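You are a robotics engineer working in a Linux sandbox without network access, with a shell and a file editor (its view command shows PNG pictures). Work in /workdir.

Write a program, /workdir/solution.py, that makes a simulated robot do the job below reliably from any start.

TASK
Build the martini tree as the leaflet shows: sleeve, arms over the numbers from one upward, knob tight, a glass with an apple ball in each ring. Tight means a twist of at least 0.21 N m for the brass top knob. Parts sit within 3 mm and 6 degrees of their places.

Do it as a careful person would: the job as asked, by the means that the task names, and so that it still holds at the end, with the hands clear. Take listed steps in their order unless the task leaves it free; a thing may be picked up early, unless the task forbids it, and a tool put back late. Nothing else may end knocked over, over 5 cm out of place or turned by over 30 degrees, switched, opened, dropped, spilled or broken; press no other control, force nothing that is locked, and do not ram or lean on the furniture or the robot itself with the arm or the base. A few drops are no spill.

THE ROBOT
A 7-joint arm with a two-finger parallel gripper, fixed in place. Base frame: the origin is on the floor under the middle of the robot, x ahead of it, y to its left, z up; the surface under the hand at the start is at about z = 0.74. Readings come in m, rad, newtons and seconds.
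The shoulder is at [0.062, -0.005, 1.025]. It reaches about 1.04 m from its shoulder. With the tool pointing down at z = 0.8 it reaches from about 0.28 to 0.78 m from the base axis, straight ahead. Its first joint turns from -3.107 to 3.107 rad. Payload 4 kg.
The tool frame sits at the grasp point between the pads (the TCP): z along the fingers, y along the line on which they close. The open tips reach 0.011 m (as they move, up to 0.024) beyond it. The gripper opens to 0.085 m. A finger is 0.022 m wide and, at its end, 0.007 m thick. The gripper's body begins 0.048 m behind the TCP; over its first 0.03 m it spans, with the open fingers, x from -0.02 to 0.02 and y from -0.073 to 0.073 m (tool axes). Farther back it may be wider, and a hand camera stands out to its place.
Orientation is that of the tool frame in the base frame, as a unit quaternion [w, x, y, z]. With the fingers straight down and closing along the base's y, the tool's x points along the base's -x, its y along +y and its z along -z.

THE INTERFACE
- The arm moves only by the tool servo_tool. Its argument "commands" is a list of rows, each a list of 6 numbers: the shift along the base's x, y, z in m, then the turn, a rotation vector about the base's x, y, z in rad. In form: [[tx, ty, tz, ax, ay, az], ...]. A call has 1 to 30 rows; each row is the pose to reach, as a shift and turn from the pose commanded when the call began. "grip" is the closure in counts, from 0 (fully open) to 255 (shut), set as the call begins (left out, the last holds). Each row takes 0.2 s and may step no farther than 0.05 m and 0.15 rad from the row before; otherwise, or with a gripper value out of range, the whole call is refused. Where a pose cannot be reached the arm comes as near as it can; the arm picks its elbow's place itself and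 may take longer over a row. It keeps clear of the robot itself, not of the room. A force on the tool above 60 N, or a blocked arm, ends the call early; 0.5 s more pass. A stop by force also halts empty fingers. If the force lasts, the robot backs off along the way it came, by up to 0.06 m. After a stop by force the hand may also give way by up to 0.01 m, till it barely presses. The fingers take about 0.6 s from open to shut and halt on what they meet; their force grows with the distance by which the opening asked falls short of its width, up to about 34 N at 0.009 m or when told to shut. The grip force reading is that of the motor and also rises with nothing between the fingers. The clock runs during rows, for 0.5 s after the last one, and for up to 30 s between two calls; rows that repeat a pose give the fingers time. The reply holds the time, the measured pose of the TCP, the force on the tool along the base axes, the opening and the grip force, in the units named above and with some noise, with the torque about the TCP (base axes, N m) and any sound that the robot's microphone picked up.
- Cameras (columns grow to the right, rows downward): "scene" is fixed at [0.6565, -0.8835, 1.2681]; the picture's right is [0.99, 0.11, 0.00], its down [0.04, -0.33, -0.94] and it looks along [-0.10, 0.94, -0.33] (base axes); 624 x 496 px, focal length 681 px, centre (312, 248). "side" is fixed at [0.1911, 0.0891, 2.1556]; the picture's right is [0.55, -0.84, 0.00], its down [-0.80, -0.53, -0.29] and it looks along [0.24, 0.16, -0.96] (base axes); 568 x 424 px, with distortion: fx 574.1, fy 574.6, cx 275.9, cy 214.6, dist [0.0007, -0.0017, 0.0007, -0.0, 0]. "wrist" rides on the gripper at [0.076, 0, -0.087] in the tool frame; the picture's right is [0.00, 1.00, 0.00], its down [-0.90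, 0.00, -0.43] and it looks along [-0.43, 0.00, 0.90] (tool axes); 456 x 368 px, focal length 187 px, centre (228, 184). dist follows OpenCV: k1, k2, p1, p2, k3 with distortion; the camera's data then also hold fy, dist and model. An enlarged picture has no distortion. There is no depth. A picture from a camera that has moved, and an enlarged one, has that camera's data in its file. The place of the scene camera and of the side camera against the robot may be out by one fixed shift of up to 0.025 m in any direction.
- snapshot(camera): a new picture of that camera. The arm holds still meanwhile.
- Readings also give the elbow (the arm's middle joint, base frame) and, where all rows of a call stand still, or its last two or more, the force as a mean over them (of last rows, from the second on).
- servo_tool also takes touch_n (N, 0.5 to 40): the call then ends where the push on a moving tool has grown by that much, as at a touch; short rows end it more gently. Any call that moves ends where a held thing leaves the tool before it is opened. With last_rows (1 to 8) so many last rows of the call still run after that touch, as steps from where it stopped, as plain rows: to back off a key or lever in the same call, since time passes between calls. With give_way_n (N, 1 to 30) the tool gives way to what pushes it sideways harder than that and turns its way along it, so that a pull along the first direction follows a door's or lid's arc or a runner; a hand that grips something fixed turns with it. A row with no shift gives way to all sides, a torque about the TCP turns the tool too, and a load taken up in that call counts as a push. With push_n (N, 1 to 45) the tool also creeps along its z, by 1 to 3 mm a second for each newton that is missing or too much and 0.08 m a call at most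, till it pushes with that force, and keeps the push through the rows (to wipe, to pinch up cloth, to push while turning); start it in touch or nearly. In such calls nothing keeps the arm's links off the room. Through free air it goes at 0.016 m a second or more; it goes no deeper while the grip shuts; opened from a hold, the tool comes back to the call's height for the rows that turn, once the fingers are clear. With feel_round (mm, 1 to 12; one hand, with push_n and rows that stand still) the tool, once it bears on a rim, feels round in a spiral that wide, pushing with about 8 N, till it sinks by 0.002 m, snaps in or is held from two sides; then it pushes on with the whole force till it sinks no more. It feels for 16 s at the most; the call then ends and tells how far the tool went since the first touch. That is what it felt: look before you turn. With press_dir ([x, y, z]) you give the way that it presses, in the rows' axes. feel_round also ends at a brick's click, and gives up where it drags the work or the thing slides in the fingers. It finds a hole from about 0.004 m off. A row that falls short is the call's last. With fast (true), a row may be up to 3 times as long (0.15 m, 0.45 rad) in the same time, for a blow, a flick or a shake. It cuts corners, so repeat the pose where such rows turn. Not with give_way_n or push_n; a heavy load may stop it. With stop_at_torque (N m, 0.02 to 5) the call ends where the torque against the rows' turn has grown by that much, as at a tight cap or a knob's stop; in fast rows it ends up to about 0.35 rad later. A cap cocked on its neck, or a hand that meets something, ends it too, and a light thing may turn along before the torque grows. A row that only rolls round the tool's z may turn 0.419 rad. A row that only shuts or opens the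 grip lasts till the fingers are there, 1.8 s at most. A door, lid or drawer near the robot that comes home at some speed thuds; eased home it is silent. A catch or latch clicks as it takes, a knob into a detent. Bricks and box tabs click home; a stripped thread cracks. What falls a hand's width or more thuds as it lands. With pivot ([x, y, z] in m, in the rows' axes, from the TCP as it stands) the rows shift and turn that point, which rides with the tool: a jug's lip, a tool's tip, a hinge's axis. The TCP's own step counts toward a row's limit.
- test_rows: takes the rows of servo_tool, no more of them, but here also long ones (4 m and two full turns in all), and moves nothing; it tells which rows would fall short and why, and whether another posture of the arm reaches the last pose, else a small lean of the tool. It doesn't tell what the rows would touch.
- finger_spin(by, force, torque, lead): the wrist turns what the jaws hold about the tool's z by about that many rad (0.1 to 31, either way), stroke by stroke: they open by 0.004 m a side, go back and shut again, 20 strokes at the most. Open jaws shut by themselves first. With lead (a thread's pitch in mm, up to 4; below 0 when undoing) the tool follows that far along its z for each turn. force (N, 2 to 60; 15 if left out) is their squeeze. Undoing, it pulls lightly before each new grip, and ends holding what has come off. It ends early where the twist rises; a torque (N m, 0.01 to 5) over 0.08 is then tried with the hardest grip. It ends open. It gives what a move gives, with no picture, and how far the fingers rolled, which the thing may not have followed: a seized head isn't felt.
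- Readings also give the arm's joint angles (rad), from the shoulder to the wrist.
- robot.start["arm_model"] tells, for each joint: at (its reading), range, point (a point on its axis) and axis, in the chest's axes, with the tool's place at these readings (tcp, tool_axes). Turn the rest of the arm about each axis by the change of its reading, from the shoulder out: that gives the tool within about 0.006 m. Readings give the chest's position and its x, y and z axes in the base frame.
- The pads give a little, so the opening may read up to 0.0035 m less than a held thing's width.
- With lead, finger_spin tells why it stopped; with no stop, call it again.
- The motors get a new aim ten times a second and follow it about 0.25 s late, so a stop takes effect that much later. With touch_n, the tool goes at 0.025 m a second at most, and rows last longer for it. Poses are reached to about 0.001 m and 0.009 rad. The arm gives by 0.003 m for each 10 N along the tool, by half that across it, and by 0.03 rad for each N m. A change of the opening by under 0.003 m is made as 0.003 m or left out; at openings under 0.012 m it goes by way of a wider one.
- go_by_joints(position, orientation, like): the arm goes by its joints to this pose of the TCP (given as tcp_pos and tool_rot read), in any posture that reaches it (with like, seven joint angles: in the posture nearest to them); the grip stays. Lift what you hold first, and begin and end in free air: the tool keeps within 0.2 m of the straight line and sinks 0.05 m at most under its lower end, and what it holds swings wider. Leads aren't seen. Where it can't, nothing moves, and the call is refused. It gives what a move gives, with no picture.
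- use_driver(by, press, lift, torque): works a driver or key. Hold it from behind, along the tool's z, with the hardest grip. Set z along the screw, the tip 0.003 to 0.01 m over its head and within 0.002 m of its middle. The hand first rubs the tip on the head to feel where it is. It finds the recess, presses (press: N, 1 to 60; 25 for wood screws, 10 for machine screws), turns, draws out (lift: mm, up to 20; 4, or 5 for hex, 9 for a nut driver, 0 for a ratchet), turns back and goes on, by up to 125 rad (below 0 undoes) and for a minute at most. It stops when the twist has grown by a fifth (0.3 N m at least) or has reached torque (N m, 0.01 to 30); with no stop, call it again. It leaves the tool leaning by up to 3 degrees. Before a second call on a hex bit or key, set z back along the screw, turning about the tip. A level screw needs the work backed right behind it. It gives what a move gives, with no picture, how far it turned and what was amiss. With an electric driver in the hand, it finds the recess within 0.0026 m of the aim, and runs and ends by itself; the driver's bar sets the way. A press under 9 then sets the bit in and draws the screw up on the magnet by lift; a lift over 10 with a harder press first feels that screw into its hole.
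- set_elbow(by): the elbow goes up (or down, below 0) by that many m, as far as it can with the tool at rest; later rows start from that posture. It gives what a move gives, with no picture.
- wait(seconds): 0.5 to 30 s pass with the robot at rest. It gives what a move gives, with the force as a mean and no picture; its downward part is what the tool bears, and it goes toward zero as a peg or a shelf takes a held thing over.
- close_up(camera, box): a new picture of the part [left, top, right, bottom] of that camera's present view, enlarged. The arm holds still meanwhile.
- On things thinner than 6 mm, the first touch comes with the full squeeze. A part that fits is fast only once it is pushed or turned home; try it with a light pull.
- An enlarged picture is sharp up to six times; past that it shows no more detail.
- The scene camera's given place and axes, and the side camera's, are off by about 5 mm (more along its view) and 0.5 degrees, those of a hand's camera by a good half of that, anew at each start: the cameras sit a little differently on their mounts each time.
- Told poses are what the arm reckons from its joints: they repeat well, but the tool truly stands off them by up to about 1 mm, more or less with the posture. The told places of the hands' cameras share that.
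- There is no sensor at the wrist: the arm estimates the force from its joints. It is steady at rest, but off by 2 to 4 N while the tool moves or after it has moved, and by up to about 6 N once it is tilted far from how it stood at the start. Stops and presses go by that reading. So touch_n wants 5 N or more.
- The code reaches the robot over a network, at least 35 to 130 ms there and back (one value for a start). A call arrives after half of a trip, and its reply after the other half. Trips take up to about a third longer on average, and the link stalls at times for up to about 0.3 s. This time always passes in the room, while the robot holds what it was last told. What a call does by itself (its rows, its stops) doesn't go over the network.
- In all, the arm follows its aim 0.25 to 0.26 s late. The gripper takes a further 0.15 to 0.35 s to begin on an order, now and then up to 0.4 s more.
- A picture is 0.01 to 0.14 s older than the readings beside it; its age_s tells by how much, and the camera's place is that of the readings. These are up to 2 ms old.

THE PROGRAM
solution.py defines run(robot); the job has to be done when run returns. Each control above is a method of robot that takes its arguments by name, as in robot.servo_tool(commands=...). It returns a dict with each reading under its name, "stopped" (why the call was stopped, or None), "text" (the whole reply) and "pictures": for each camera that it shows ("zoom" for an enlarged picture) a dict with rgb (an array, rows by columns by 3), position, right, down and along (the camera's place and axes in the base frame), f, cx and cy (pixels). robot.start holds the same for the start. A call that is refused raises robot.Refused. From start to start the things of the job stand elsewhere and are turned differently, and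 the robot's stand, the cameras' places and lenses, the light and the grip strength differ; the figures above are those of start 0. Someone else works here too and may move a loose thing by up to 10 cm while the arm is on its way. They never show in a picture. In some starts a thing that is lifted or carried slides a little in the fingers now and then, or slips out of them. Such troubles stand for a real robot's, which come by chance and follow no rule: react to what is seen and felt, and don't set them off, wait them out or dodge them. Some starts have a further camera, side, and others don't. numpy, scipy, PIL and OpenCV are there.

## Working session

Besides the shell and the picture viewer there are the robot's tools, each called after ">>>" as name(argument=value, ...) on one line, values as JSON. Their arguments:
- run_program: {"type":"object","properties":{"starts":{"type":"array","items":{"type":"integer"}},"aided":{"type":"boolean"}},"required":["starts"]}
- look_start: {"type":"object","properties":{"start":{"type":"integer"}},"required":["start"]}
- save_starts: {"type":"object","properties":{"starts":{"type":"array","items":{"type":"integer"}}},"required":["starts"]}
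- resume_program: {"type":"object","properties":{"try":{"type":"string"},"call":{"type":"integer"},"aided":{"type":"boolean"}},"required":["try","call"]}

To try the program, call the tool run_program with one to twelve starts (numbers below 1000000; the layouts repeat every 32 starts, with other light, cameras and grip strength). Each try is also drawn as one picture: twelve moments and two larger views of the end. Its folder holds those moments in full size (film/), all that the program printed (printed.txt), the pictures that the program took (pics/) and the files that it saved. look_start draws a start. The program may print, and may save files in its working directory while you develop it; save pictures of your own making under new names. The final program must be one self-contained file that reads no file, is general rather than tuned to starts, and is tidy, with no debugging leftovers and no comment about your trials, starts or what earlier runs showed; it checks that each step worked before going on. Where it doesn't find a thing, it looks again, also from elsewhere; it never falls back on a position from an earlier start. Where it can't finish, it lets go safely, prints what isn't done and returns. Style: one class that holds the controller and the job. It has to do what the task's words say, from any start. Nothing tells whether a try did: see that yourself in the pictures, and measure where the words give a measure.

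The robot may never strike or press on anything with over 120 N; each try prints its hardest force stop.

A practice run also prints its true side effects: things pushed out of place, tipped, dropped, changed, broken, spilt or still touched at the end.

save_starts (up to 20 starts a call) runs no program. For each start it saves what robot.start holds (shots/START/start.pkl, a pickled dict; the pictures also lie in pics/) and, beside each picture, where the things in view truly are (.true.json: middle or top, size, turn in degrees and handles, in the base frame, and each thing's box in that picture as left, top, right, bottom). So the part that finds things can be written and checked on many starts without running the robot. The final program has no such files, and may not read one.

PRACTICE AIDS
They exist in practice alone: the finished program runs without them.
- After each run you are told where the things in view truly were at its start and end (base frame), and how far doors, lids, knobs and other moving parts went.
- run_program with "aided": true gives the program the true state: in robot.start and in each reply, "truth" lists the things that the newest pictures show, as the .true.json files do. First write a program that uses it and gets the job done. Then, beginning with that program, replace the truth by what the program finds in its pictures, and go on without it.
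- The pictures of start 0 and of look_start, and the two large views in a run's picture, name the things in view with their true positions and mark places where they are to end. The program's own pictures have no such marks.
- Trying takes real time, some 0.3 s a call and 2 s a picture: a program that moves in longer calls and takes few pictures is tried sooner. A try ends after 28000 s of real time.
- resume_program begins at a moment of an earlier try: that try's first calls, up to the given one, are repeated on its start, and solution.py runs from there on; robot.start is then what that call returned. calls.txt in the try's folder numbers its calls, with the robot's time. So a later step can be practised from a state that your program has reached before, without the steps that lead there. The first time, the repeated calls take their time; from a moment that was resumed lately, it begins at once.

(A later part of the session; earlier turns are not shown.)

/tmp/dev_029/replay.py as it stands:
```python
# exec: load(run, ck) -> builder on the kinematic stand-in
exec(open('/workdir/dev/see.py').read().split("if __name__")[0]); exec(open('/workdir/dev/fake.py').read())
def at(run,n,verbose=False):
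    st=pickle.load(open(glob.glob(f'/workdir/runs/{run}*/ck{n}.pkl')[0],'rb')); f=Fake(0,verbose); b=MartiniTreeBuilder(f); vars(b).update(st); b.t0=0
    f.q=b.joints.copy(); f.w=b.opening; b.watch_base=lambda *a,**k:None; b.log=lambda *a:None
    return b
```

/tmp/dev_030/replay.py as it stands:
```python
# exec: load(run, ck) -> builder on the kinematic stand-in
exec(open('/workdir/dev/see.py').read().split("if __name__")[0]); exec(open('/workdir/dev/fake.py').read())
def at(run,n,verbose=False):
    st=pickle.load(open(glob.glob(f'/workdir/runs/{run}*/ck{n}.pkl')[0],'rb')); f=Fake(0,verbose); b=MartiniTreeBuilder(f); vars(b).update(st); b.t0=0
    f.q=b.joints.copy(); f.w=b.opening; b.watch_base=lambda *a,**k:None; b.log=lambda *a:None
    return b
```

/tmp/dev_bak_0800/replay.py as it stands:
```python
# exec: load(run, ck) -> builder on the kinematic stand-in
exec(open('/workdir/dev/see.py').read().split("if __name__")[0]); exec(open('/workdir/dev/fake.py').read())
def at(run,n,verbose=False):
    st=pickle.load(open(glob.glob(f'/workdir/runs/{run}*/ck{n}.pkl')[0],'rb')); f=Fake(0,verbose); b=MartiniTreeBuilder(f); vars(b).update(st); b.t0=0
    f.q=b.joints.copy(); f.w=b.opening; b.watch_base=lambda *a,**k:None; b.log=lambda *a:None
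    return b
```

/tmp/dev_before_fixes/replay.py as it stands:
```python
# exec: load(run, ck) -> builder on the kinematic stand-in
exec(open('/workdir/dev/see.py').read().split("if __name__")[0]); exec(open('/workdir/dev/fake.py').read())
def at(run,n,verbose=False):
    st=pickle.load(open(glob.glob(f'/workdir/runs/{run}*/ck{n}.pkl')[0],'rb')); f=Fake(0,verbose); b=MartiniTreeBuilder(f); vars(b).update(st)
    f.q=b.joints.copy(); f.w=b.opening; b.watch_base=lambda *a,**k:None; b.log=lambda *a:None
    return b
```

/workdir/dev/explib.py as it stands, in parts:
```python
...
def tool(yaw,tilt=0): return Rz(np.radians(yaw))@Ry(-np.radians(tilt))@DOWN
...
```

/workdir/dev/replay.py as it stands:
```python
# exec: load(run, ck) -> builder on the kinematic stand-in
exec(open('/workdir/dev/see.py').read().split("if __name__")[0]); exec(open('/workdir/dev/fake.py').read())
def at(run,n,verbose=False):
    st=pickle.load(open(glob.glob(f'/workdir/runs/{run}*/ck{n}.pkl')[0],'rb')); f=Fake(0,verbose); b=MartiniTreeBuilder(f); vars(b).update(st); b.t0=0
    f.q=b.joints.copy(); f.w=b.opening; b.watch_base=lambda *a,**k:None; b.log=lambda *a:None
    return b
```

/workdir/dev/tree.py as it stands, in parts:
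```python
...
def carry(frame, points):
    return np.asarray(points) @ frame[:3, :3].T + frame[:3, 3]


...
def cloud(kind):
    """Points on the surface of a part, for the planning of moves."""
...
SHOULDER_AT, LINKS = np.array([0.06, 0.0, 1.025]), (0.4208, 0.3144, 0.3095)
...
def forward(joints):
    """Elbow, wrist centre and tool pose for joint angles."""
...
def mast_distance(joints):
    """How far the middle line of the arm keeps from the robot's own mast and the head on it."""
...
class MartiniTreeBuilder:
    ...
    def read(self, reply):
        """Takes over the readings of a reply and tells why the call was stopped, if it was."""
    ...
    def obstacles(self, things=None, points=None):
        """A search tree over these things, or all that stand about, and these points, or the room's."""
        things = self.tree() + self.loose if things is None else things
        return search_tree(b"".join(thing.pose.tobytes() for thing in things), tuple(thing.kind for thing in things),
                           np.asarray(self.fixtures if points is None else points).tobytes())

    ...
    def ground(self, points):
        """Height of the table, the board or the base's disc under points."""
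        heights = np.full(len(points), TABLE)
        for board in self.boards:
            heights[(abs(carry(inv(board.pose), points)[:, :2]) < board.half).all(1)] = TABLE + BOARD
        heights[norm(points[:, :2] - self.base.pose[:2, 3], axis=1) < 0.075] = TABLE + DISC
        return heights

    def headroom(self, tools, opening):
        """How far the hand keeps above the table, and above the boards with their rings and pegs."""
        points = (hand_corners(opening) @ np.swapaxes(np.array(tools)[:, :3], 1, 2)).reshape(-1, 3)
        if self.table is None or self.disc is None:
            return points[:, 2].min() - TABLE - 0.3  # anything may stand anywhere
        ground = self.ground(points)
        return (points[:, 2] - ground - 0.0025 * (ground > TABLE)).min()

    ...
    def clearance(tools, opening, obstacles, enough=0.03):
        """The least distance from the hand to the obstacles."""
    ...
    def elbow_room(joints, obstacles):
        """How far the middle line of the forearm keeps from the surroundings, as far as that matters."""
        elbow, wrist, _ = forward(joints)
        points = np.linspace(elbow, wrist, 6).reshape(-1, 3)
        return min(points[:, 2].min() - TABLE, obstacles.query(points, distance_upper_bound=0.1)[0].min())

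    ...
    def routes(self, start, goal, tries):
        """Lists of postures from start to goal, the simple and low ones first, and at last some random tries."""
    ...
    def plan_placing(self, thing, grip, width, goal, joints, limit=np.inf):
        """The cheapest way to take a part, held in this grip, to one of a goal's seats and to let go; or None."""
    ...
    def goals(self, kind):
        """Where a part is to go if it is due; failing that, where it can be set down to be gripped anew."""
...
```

```bash
cd /workdir; export OMP_NUM_THREADS=1; cat > dev/t_a.py <<'E'
exec(open('/workdir/dev/replay.py').read())
b=at('044_start48',587)
for bd in b.boards:
    print(bd.half, carry(bd.pose, np.c_[np.array(list(product((-1,1),(-1,1))))*bd.half, np.zeros(4)]).round(4))
E
python dev/t_a.py; grep -n "def find_boards" -A32 dev/p2_see.py; dev/lg 044_start69 149 200 200
```

```text
[0.16 0.1 ] [[0.3  0.09 0.74]
 [0.3  0.29 0.74]
 [0.61 0.09 0.74]
 [0.61 0.29 0.74]]
[0.09 0.15] [[ 0.62 -0.43  0.74]
 [ 0.32 -0.42  0.74]
 [ 0.62 -0.26  0.74]
 [ 0.32 -0.25  0.74]]
308:def find_boards(views, base):
309-    """The two wooden boards next to the base."""
310-    points = grid(base[:3, 3], 0.6, 0.003, TABLE + BOARD)
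311-    redder, yellower = chroma(colours(views, points), table_grey(views, base))
312-    wood = cv2.morphologyEx(((redder > -0.05) & (yellower > 0.22)).astype(np.uint8), cv2.MORPH_CLOSE, np.ones((3, 3)))
313-    cv2.drawContours(wood, cv2.findContours(wood, cv2.RETR_EXTERNAL, cv2.CHAIN_APPROX_SIMPLE)[0], -1, 1, cv2.FILLED)
314-    wood = cv2.morphologyEx(wood, cv2.MORPH_OPEN, cv2.getStructuringElement(cv2.MORPH_ELLIPSE, (27, 27)))
315-    boards = []
316-    for contour in cv2.findContours(wood, cv2.RETR_EXTERNAL, cv2.CHAIN_APPROX_NONE)[0]:
317-        border = points[contour[:, 0, 1], contour[:, 0, 0]]
318-        centre, size, angle = cv2.minAreaRect(border[:, :2].astype(np.float32))
319-        if 0.1 < min(size) < 0.3 and 0.2 < max(size) < 0.5:
320-            frame = pose([*centre, TABLE]) @ turn("z", angle * DEG)
321-            border = carry(inv(frame), border)[:, :2]
322-            nearest = np.c_[size / np.float64(-2) - border, border - size / np.float64(2)].argmax(1)
323-            low, high = np.reshape([np.median(border[nearest == side, side % 2]) for side in range(4)], (2, 2))
324-            boards.append(Record(pose=frame @ pose([*(low + high) / 2, 0]), half=(high - low) / 2 + 0.002))
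325-    return sorted(boards, key=lambda board: norm(board.pose[:3, 3] - base[:3, 3]))[:2]
326-
327-
328-def find_table(views, base, boards):
329-    """The outline of as much of the table as the views show."""
330-    points = grid(base[:3, 3], 0.9, 0.008)
331-    plain = abs(sum(chroma(colours(views, points), table_grey(views, base)))) < 0.08
332-    plain |= norm(points - base[:3, 3], axis=2) < 0.12
333-    for board in boards:
334-        plain |= (abs(carry(inv(board.pose), points)[..., :2]) < board.half + 0.03).all(2)
335-    _, parts = cv2.connectedComponents(cv2.morphologyEx(plain.astype(np.uint8), cv2.MORPH_OPEN, np.ones((5, 5))))
336-    return cv2.convexHull(points[parts == parts[len(parts) // 2, len(parts) // 2], :2].astype(np.float32))[:, 0]
337-
338-
339-def within(border, points, margin=0.0):
340-    """Whether points lie over the convex hull of a border, farther inside than the margin."""
 149 225.1 SEE 8 sleeve(held) 0.80 d[-1. 3.3 -0.1] r[-0.1 -0.8 2.8] at[171.2 470.8 827.8] tilt 1.0
 149 225.1 CHECKPOINT ck149 STEP sleeve 0 held sleeve
 154 230.7 SEE 9 sleeve(held) 0.84 d[-1.7 1. 0.1] r[0. 0.2 1.5] at[361.8 409.5 996.5] tilt 0.2
 156 230.7 SEE 10 base 0.58 d[-0.6 1.1 0. ] r[-0. -0. -0.] at[368.4 400.1 739.4] tilt 0.0
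 157 230.7 sv [ 6. -9.4 -0. -2.8 -3.3 -26.2] {} -> p[ 374.4 386.5 1058.5] F[-1.2 0.3 -0.5] w27.6/44
 158 232.7 SEE 11 sleeve(held) 0.84 d[-0.1 0.2 0.2] r[-0.3 -0.1 0.7] at[367.9 400.1 996.5] tilt 0.6
 159 232.7 sv [ 0.1 -0.5 -32.8 6.8 1.7 -12. ] {'touch_n': 6} -> p[ 374.9 386.3 1026. ] F[-1.1 0.6 0.2] w27.6/44
 160 235.2 SEE 12 sleeve(held) 0.83 d[-0. -0.2 -0.2] r[ 0. -0.1 -0.3] at[368.3 400.2 964. ] tilt 0.2
 161 235.2 sv [ 0.1 0. -18.9 0.7 1.1 5.4] {'touch_n': 5} -> p[ 375.3 385.5 1016.5] F[-1.3 1.1 0.8] w27.6/44 STOP row 6: 
 162 237.3 sv [-0.9 0. 9.4 2. 3.2 3.4] {'touch_n': 6} -> p[ 374. 385.9 1025.7] F[-0.4 1. -2.3] w27.6/44
 163 238.5 SEE 13 sleeve(held) 0.83 d[-0.2 0.3 0. ] r[-0.2 -0. 0. ] at[367. 400.3 963.8] tilt 0.1
 164 238.5 sv [ 0.3 -0.4 -19. 2.1 0. -2.1] {'touch_n': 5} -> p[ 375.7 385.1 1016.3] F[-0.6 -0.8 1.6] w27.6/44 STOP row 6: 
 165 240.5 sv [ 0.5 0.5 9.5 1.1 -1.2 -5.2] {'touch_n': 6} -> p[ 374.9 386.4 1025.7] F[-0.9 0.4 -0.6] w27.6/44
 166 241.7 SEE 14 sleeve(held) 0.83 d[-0.1 -0.1 -0.1] r[-0.2 -0.1 0.6] at[368. 401. 963.9] tilt 0.1
 167 241.7 sv [ 0.4 -0.3 -19. 2.2 0.8 -8.9] {'touch_n': 5} -> p[ 375.5 385.1 1016.6] F[-1.1 -0.1 0.8] w27.6/44 STOP row 6: 
 168 243.8 sv [-1.2 1.3 9.2 2.7 0.2 -2.8] {'touch_n': 6} -> p[ 374.1 387.6 1025.5] F[-2. 0.8 -1.1] w27.6/44
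 169 244.9 SEE 15 sleeve(held) 0.83 d[ 0.2 -0.4 0.2] r[-0. 0. -0.4] at[367.5 401.5 963.8] tilt 0.2
 170 244.9 sv [ -0. 0.1 -19.1 1. -0.1 6.4] {'touch_n': 5} -> p[ 374.3 386.7 1018.9] F[-1.1 -0.8 0. ] w27.6/44 STOP row 5: 
 171 246.9 sv [ 0.8 -2.1 6.7 5.2 1.7 4.8] {'touch_n': 6} -> p[ 375.1 385.2 1025.2] F[-1.1 0.8 -1.2] w27.6/44
 172 247.9 SEE 16 sleeve(held) 0.83 d[-0. 0.2 -0.3] r[-0.1 -0. 1.2] at[368.2 399.9 963.4] tilt 0.4
 173 247.9 sv [ -0.2 -0.5 -18.6 -1. -0.2 -20.9] {'touch_n': 5} -> p[ 374.9 384.8 1016.2] F[-0.8 2.1 0.5] w27.6/44 STOP row 6: 
 174 250.1 sv [ 0.9 2.1 9.6 -7.8 3.1 -8.4] {'touch_n': 6} -> p[ 375.3 387.7 1025.4] F[-1. 0.5 -1.7] w27.6/44
 175 251.3 SEE 17 sleeve(held) 0.84 d[-0.1 -0.4 0. ] r[-0.1 0. 0.7] at[368.5 401.9 963.6] tilt 0.3
 176 251.3 sv [ 0. 0. -18.9 0.3 -2. -12.5] {'touch_n': 5} -> p[ 375.4 386.3 1017.6] F[-2.4 -1.9 0.5] w27.6/44 STOP row 6: 
 177 253.3 sv [-2.4 -0.6 8.2 2.8 -7.3 -5.4] {'touch_n': 6} -> p[ 373.1 387. 1025.5] F[-1.5 0.9 -1. ] w27.6/44
 178 254.5 SEE 18 sleeve(held) 0.83 d[0.2 0.1 0. ] r[-0.1 -0. -0.8] at[367.2 401.2 963.6] tilt 0.2
 179 254.5 sv [ -0. -0.5 -19. 1.5 1.3 15.6] {'touch_n': 5} -> p[ 373.9 385.7 1017.2] F[1.3 0.1 0. ] w27.6/43 STOP row 5: 
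 180 256.5 sv [ 2.3 -0.9 8.5 3.9 9.7 14.7] {'touch_n': 6} -> p[ 375.2 385.3 1025.5] F[-1.8 0.6 -0.5] w27.6/43
 181 257.6 SEE 19 sleeve(held) 0.84 d[ 0.3 -0.1 0.3] r[-0.3 -0.2 2.9] at[369. 399.5 964. ] tilt 0.0
 182 257.6 sv [ -0.6 -0.3 -19.3 3.2 2.2 -52. ] {'touch_n': 5} -> p[ 374.8 384.7 1016.3] F[-1.7 0.8 1.3] w27.6/44 STOP row 6: 
 182 259.9 MISHAP the sleeve does not go in
 184 261.1 sv [ 0.1 1. 42.1 -18.2 -7.6 59.6] {'touch_n': 8} -> p[ 374.4 386.4 1058.7] F[-1. 1.5 -0.8] w27.6/44
 184 263.6 CHECKPOINT ck184 STEP sleeve 0 held sleeve
 188 266.0 SEE 20 sleeve(held) 0.82 d[-0.1 0.2 -0.3] r[ 0. 0.1 -0.2] at[364.4 409.8 996.3] tilt 0.2
 190 266.0 SEE 21 base 0.60 d[0.1 0. 0. ] r[ 0. -0. -0.] at[368.5 400.1 739.4] tilt 0.0
 191 266.0 sv [ 4.3 -9.6 0.2 -2. 2.5 2.6] {} -> p[ 374. 385.3 1058.7] F[-1.9 0.9 -1. ] w27.6/44
 192 268.0 SEE 22 sleeve(held) 0.81 d[-0.1 -0.1 -0. ] r[ 0. -0.1 -0.2] at[368.1 399.7 996.9] tilt 0.3
 193 268.0 sv [ 0.2 0.1 -32.6 0.8 0.1 4.2] {'touch_n': 6} -> p[ 374.3 385.4 1025.2] F[-1.6 0.2 -1. ] w27.6/43
 194 270.4 SEE 23 sleeve(held) 0.80 d[0.1 0.1 0. ] r[-0.1 0.1 -0. ] at[368.2 400. 963.5] tilt 0.4
 195 270.4 sv [ -0.1 -0.1 -18.9 1.3 -2.6 -0.3] {'touch_n': 5} -> p[ 374.6 384.7 1016.4] F[-1.1 0.7 0.5] w27.6/44 STOP row 6: 
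 196 272.5 sv [-1. 0.2 9.2 2.2 -2.1 -1.1] {'touch_n': 6} -> p[ 372.9 385.6 1025.8] F[-1. 0.5 -2.2] w27.6/44
 197 273.6 SEE 24 sleeve(held) 0.82 d[ 0.2 -0.1 0.2] r[ 0. -0. 0.] at[367.3 400.1 964.3] tilt 0.1
 198 273.6 sv [ 0. -0.1 -19.3 -0.1 -0. -1. ] {'touch_n': 5} -> p[ 374.7 385.2 1016.4] F[ 1. -1.1 1.4] w27.6/44 STOP row 6: 
 199 275.7 sv [ 0.2 0.3 9. 6.1 0.8 -1. ] {'touch_n': 6} -> p[ 373.6 386.1 1025.6] F[-0.7 -0.3 -1. ] w27.6/44
 200 276.9 SEE 25 sleeve(held) 0.82 d[-0.3 -0.1 0.1] r[-0.2 -0.1 0.8] at[368.1 400.9 964.3] tilt 0.4
```

```bash
cd /workdir; export OMP_NUM_THREADS=1; dev/lg 044_start69 216 300 200 | grep -v " sv " | cut -c1-150; python dev/see.py 044_start69 8 10 11 12 19 23
```

```text
 216 294.2 MISHAP the sleeve does not go in
 218 297.8 CHECKPOINT ck218 STEP sleeve 0 held sleeve
 222 299.9 SEE 31 sleeve(held) 0.82 d[ 0.1 -0.2 0.1] r[-0.3 -0.1 0.5] at[364.3 408.9 996.4] tilt 0.6
 224 299.9 SEE 32 base 0.60 d[ 0.1 -0.3 0. ] r[-0. -0. -0.] at[368.6 399.8 739.4] tilt 0.0
 226 301.9 SEE 33 sleeve(held) 0.82 d[-0.5 -0.2 0.2] r[-0. -0. 0.9] at[368.6 400.3 996.8] tilt 0.3
 228 304.4 SEE 34 sleeve(held) 0.83 d[ 0.7 0.2 -0.1] r[0.1 0. 0.1] at[369.2 400.5 964. ] tilt 0.4
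 231 307.6 SEE 35 sleeve(held) 0.82 d[-0.1 0. 0.4] r[0.1 0.1 0.2] at[367.4 400.6 963.7] tilt 0.2
 234 310.7 SEE 36 sleeve(held) 0.83 d[ 0. -0.4 -0.4] r[-0. 0. 0.2] at[368.4 400. 963.6] tilt 0.3
 237 313.9 SEE 37 sleeve(held) 0.82 d[-0.1 0.1 -0.2] r[-0.2 -0.1 0.3] at[366.7 401. 964.3] tilt 0.2
 240 316.9 SEE 38 sleeve(held) 0.83 d[-0.2 -0.2 -0.2] r[-0.1 -0. 0.2] at[367.2 399.4 964.1] tilt 0.6
 243 320.1 SEE 39 sleeve(held) 0.81 d[0.1 0.5 0.5] r[-0.1 0. -0.1] at[368.1 402. 964.5] tilt 0.3
 246 323.2 SEE 40 sleeve(held) 0.82 d[ 0. -0.5 -0.2] r[-0.1 0.1 -0.1] at[366.3 400.7 964.3] tilt 0.3
 249 326.4 SEE 41 sleeve(held) 0.83 d[ 0. -0. 0.2] r[-0.1 -0.2 0.2] at[368. 399.3 963.8] tilt 0.2
 250 328.4 MISHAP the sleeve does not go in
 252 332.0 CHECKPOINT ck252 STEP sleeve 0 held sleeve
 259 345.8 SEE 42 sleeve(held) 0.89 d[-0.6 3.6 -0.3] r[0.2 0.3 0.1] at[578.2 -47.3 799.8] tilt 0.3
 263 352.6 SEE 43 sleeve 0.88 d[-0. -0.6 -0.2] r[ 0. 0.1 -12.9] at[578.1 -51.8 739.5] tilt 0.3
 263 352.6 CHECKPOINT ck263 STEP sleeve 0 
 263 352.6 PICK sleeve at [578.3 -51.9 774.5] cost 3.2 lean 60 
 271 365.6 SEE 44 sleeve 0.77 d[-1. 0.6 -0.3] r[-0.2 -0.2 0.5] at[577.3 -51.4 739.1] tilt 0.1
 274 369.2 SEE 45 sleeve 0.81 d[ 0.2 -0.1 0. ] r[0. 0.1 0.3] at[577.4 -51.5 739.2] tilt 0.2
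 278 374.9 SEE 46 sleeve(held) 0.86 d[1.3 0. 0.6] r[0. 0.4 0.1] at[579.4 -51.5 819.4] tilt 0.6
 278 374.9 CHECKPOINT ck278 STEP sleeve 0 held sleeve
 278 374.9 go_by_joints REFUSED it found no way there; nothing moved from [0.48, 0.92, 0.06, 1.55, 0.99, 1.31, -2.46] like [0.27, 0.59, -0.0, 1.82, 1.
 281 380.7 go_by_joints REFUSED it found no way there; nothing moved from [0.23, 0.59, -0.05, 1.82, 1.48, 0.1, -1.67] like [0.11, 0.26, -0.0, 2.09, 1.
 285 387.3 SEE 47 sleeve(held) 0.82 d[-0.3 3.3 0. ] r[0.1 0.1 0.1] at[372.7 319.6 996.3] tilt 0.1
 287 387.3 SEE 48 base 0.81 d[ 0.6 -0.2 -0. ] r[ 0. 0. -0.] at[369.2 399.5 739.4] tilt 0.0
 289 390.1 SEE 49 sleeve(held) 0.85 d[ 0.4 -0. -0.3] r[-0. -0. 0.] at[369.2 399.2 996.4] tilt 0.1
 291 392.7 SEE 50 sleeve(held) 0.84 d[-0.5 0.2 -0. ] r[-0.1 0.1 -0. ] at[368.8 400.1 963.9] tilt 0.1
 296 406.7 SEE 51 sleeve 0.70 d[ 0.2 -0.5 -0.5] r[0.2 0. 0.5] at[369.4 399.2 753.4] tilt 0.1
 296 406.7 CHECKPOINT ck296 STEP arm 0 
 296 406.7 PICK arm at [244.7 644.8 755.3] cost 1.7 lean 48 
```

View /workdir/dev/t.png

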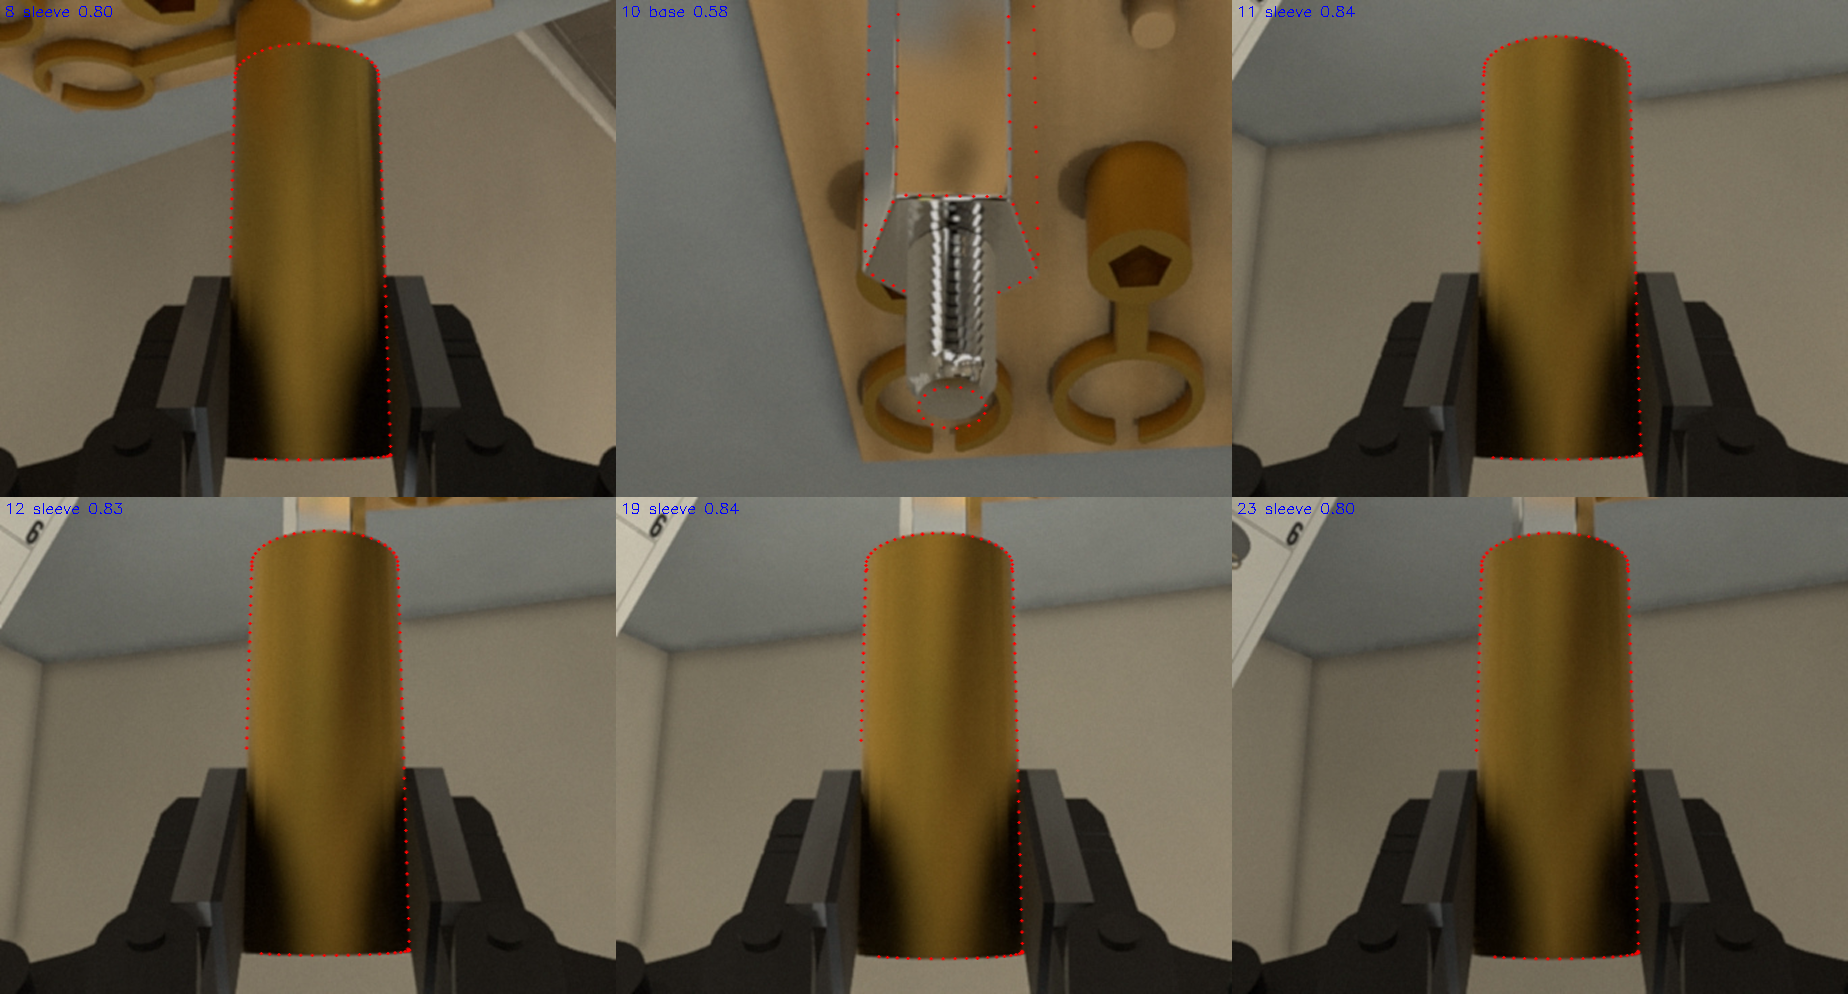

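```bash
cd /workdir; export OMP_NUM_THREADS=1; dev/lg 044_start69 135 149 200 | cut -c1-150; echo; dev/lg 044_start72 190 232 200 | cut -c1-180; python dev/see.py 044_start69 6 7 43 46
```

```text
 135 203.7 SEE 2 arm 0.82 d[-0. -0.1 -0.7] r[-0. 0.1 -0.1] at[115.3 502.8 747.4] tilt 0.6
 135 203.7 CHECKPOINT ck135 STEP sleeve 0 
 135 203.7 PICK sleeve at [171.7 468.2 783.2] cost 2.7 lean -48 
 139 213.2 sv [0. 0. 0. 0. 0. 0.] {'grip': 138} -> p[183.3 471.8 890.5] F[-1.3 0.4 0.9] w38.7/0
 140 214.8 SEE 3 arm 0.76 d[ 0.4 -0.3 -0. ] r[-0. -0. 0.] at[167.5 536.8 748. ] tilt 0.1
 140 214.8 SEE 4 arm 0.74 d[-0.5 0. -0. ] r[ 0. -0. -0.2] at[114.8 502.8 747.4] tilt 0.6
 140 214.8 SEE 5 knob 0.58 d[ 0.7 0.2 -0. ] r[0. 0. 0.] at[126.7 450.7 747.9] tilt 1.8
 142 214.8 SEE 6 sleeve 0.82 d[-0.3 -0.4 -0.8] r[ 0.1 -0.1 1.1] at[171.5 467.9 747.4] tilt 0.2
 143 214.8 sv [ 0.1 -0.4 -55.9 -1.3 -1.6 -0.3] {'touch_n': 8} -> p[183.7 471.7 834.4] F[-1.5 0.7 0.9] w38.7/0
 145 219.4 SEE 7 sleeve 0.75 d[ 0.1 -0.2 0.3] r[-0. -0.1 0.4] at[171.6 467.7 747.7] tilt 0.2
 146 219.4 sv [ -0.1 -0.2 -24.6 -0.9 -1.4 -0.1] {'touch_n': 8} -> p[183.8 471.1 809.8] F[-1.6 1.5 1.5] w38.7/0
 147 221.7 sv [0. 0. 0. 0. 0. 0.] {'grip': 255} -> p[183.8 471.2 810. ] F[-1.6 1.6 1.4] w27.6/44
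 148 222.9 sv [ 0.3 -0.1 79.9 -4.9 0.1 -0. ] {} -> p[183.9 471.1 890.2] F[-1.1 0.1 -0.8] w27.6/44
 149 225.1 SEE 8 sleeve(held) 0.80 d[-1. 3.3 -0.1] r[-0.1 -0.8 2.8] at[171.2 470.8 827.8] tilt 1.0
 149 225.1 CHECKPOINT ck149 STEP sleeve 0 held sleeve

 193 302.4 sv [0. 0. 0. 0. 0. 0.] {'grip': 138} -> p[400. 682.5 855.6] F[ 0.3 -0.9 0.7] w38.9/0
 196 303.3 SEE 19 arm 0.86 d[ 0.1 -0.2 0.5] r[ 0. -0.1 0. ] at[409.4 681.9 738.4] tilt 0.1
 197 303.3 sv [ 0.4 -0.4 -54.6 -0.4 -3. -0.2] {'touch_n': 8} -> p[400.4 682.1 801.1] F[-0.5 -1.9 0.2] w38.9/0
 199 307.0 SEE 20 arm 0.88 d[ 0.2 -0.1 -0. ] r[-0.3 -0.1 0. ] at[409.6 681.8 738.3] tilt 0.3
 200 307.0 sv [ 0.1 0.1 -25.1 -5.1 -2.6 -0.1] {'touch_n': 8} -> p[401. 681.9 776. ] F[-2.1 -1.5 0.8] w38.9/0
 201 309.5 sv [0. 0. 0. 0. 0. 0.] {'grip': 255} -> p[400.6 682.2 776.5] F[-1.6 -2. 3.6] w27.5/29
 202 310.9 sv [ 0.4 -0.2 80.1 -2.5 1.2 1.1] {} -> p[400.8 681.5 855.5] F[-1. -1.8 -1.7] w27.5/30
 203 313.2 SEE 21 arm(held) 0.85 d[0. 0.5 0. ] r[ 0.5 0.3 -0.3] at[409.8 681.7 817.3] tilt 0.3
 203 313.2 CHECKPOINT ck203 STEP arm 1 held arm
 203 313.2 MISHAP found no free route
 204 315.5 CHECKPOINT ck204 STEP arm 1 held arm
 204 315.5 MISHAP found no free route
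 205 317.4 CHECKPOINT ck205 STEP arm 1 held arm
 205 317.4 MISHAP found no free route
 206 319.4 CHECKPOINT ck206 STEP arm 1 held arm
 206 319.4 MISHAP found no free route
 207 321.5 CHECKPOINT ck207 STEP arm 1 held arm
 207 321.5 MISHAP found no free route
 208 323.4 CHECKPOINT ck208 STEP arm 1 held arm
 208 323.4 MISHAP found no free route
 209 325.4 CHECKPOINT ck209 STEP arm 1 held arm
 213 327.5 sv [ -0.1 -0. -80.9 -8.3 -1.7 -0.6] {'touch_n': 6} -> p[400.7 682.1 776.6] F[-2. -2.3 2.5] w27.5/30 STOP row 6: 
 214 331.9 sv [0. 0. 0. 0. 0. 0.] {'grip': 138} -> p[400.7 682.1 776.5] F[-1.8 -2.1 2. ] w38.9/0
 215 333.2 sv [-41.3 2.2 56.4 0. 0. 0. ] {} -> p[359.6 684.5 832.8] F[ 0.4 -0.6 0.4] w38.9/0
 215 335.2 MISHAP found no place for the arm
 217 336.4 sv [-0.2 -0.1 0.1 0. 0.6 -0. ] {'touch_n': 20} -> p[359.7 684.5 832.8] F[ 0.3 -0.6 0.2] w38.9/0
 217 337.6 CHECKPOINT ck217 STEP arm 1 
 229 361.0 SEE 22 base 0.77 d[-0.1 0.5 0. ] r[-0. 0. -0.] at[494. 302.8 739.2] tilt 0.0
 229 361.0 SEE 23 arm 0.82 d[-0.2 0.4 0.1] r[0.1 0. 0.1] at[493.9 303. 822.4] tilt 0.7
 229 361.0 SEE 24 arm 0.16 NOT THERE d[0. 0. 0.] r[0. 0. 0.] at[494. 302.9 851.7] tilt 0.0
```

View /workdir/dev/t.png

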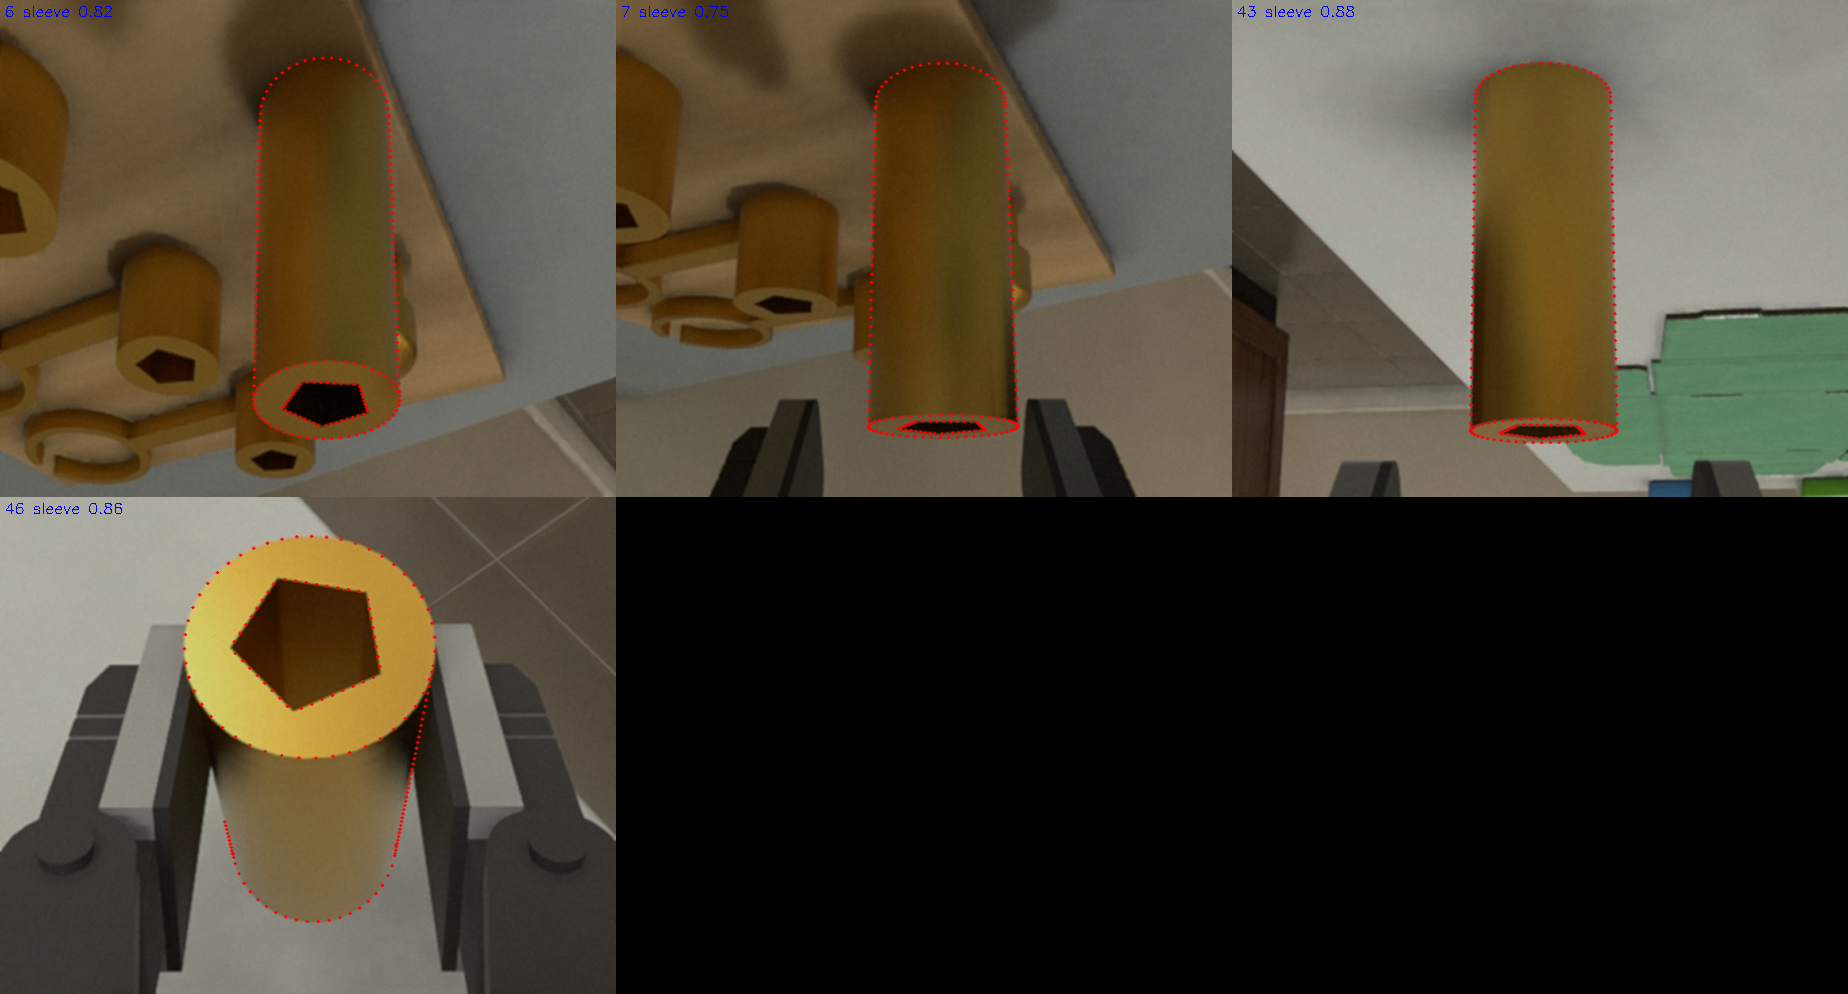

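```bash
cd /workdir; export OMP_NUM_THREADS=1; cat > dev/t_a.py <<'E'
exec(open('/workdir/dev/replay.py').read())
np.set_printoptions(precision=3,suppress=True,linewidth=200)
b=at('044_start72',203)
th=b.held
goal=next(b.goals('arm'))
p=b.plan_placing(th,th.grip,th.width,goal,b.joints)
print(b.joints,p.joints[0],p.path[0][:3,3],b.tool[:3,3])
ob=b.obstacles()
def room(tool):
    load = carry(tool @ b.held.grip, cloud(b.held.kind)[::3])
    return np.array([b.clearance([tool], b.opening, ob), 0.6*b.headroom([tool], b.opening), ob.query(load, distance_upper_bound=0.03)[0].min(), 0.6 * (load[:, 2] - b.ground(load)).min()])
for q in (b.joints,p.joints[0]): print(room(forward(q)[2]), mast_distance(q), b.elbow_room([q],ob), norm(forward(q)[1]-SHOULDER_AT))
for r in list(b.routes(b.joints,p.joints[0],0))[:14]:
    print('route',len(r))
    for f,s in zip(r,r[1:]):
        q = np.linspace(f, s, 3 + int((abs(s - f) @ [8, 8, 6, 6, 4, 4, 2]) * 4))
        T=forward(q)[2]; pl=T[:,:3,3]
        off=norm(pl - np.linspace(pl[0], pl[-1], len(q)), axis=1).max()
        print('   off %.3f sink %.3f'%(off, min(pl[[0,-1],2])-pl[:,2].min()), 'mast %.3f'%mast_distance(q).min(),'elbow %.3f'%b.elbow_room(q,ob), np.min([room(t) for t in T],0))
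E
python dev/t_a.py
```

```text
[ 1.356  1.25   0.056  0.489  0.592  1.326 -1.51 ] [ 1.119  0.601 -0.     1.263  0.608  1.503 -1.96 ] [0.431 0.36  1.032] [0.401 0.682 0.853]
[0.03  0.054 0.012 0.048] 0.1265540382160076 0.36527313143283857 0.713798877663691
[0.03  0.157 0.03  0.145] 0.1358362182650909 0.5408248168670118 0.596646912040016
route 2
   off 0.028 sink 0.000 mast 0.127 elbow 0.365 [0.029 0.054 0.001 0.048]
route 3
   off 0.007 sink 0.000 mast 0.127 elbow 0.365 [0.029 0.054 0.001 0.048]
   off 0.007 sink 0.000 mast 0.136 elbow 0.466 [0.03  0.106 0.03  0.101]
route 3
   off 0.009 sink 0.000 mast 0.127 elbow 0.365 [0.03  0.054 0.001 0.048]
   off 0.007 sink 0.000 mast 0.136 elbow 0.526 [0.03  0.142 0.03  0.137]
route 3
   off 0.001 sink 0.000 mast 0.127 elbow 0.365 [0.03  0.054 0.007 0.048]
   off 0.024 sink 0.000 mast 0.129 elbow 0.423 [0.03  0.089 0.002 0.083]
route 3
   off 0.031 sink 0.000 mast 0.127 elbow 0.365 [0.03  0.054 0.001 0.048]
   off 0.001 sink 0.000 mast 0.127 elbow 0.541 [0.03  0.157 0.03  0.145]
route 4
   off 0.001 sink 0.000 mast 0.127 elbow 0.365 [0.03  0.054 0.007 0.048]
   off 0.025 sink 0.000 mast 0.127 elbow 0.423 [0.03  0.089 0.    0.083]
   off 0.001 sink 0.000 mast 0.127 elbow 0.541 [0.03  0.157 0.03  0.145]
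route 5
   off 0.001 sink 0.000 mast 0.127 elbow 0.365 [0.03  0.054 0.007 0.048]
   off 0.007 sink 0.000 mast 0.129 elbow 0.423 [0.03  0.089 0.001 0.083]
   off 0.006 sink 0.000 mast 0.127 elbow 0.553 [0.03  0.16    inf 0.155]
   off 0.001 sink 0.000 mast 0.127 elbow 0.541 [0.03  0.157 0.03  0.145]
route 3
   off 0.012 sink 0.000 mast 0.127 elbow 0.365 [0.03  0.054 0.001 0.048]
   off 0.013 sink 0.000 mast 0.136 elbow 0.541 [0.03  0.157 0.03  0.145]
route 3
   off 0.002 sink 0.000 mast 0.127 elbow 0.365 [0.03  0.054 0.002 0.048]
   off 0.021 sink 0.000 mast 0.129 elbow 0.478 [0.03  0.122 0.001 0.116]
route 3
   off 0.035 sink 0.000 mast 0.126 elbow 0.365 [0.03  0.054 0.001 0.048]
   off 0.006 sink 0.000 mast 0.126 elbow 0.541 [0.03  0.157 0.03  0.145]
route 4
   off 0.002 sink 0.000 mast 0.127 elbow 0.365 [0.03  0.054 0.002 0.048]
   off 0.023 sink 0.000 mast 0.126 elbow 0.478 [0.03  0.122 0.002 0.116]
   off 0.006 sink 0.000 mast 0.126 elbow 0.541 [0.03  0.157 0.03  0.145]
route 5
   off 0.002 sink 0.000 mast 0.127 elbow 0.365 [0.03  0.054 0.002 0.048]
   off 0.007 sink 0.000 mast 0.129 elbow 0.478 [0.03  0.122 0.002 0.116]
   off 0.005 sink 0.000 mast 0.126 elbow 0.571 [0.03  0.193   inf 0.188]
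   off 0.006 sink 0.000 mast 0.126 elbow 0.541 [0.03  0.157 0.03  0.145]
route 3
   off 0.020 sink 0.000 mast 0.127 elbow 0.365 [0.03  0.054 0.002 0.048]
   off 0.014 sink 0.000 mast 0.136 elbow 0.541 [0.03  0.157 0.03  0.145]
route 3
   off 0.006 sink 0.000 mast 0.127 elbow 0.365 [0.03  0.054 0.002 0.048]
   off 0.019 sink 0.000 mast 0.131 elbow 0.523 [0.03  0.155 0.03  0.145]
```

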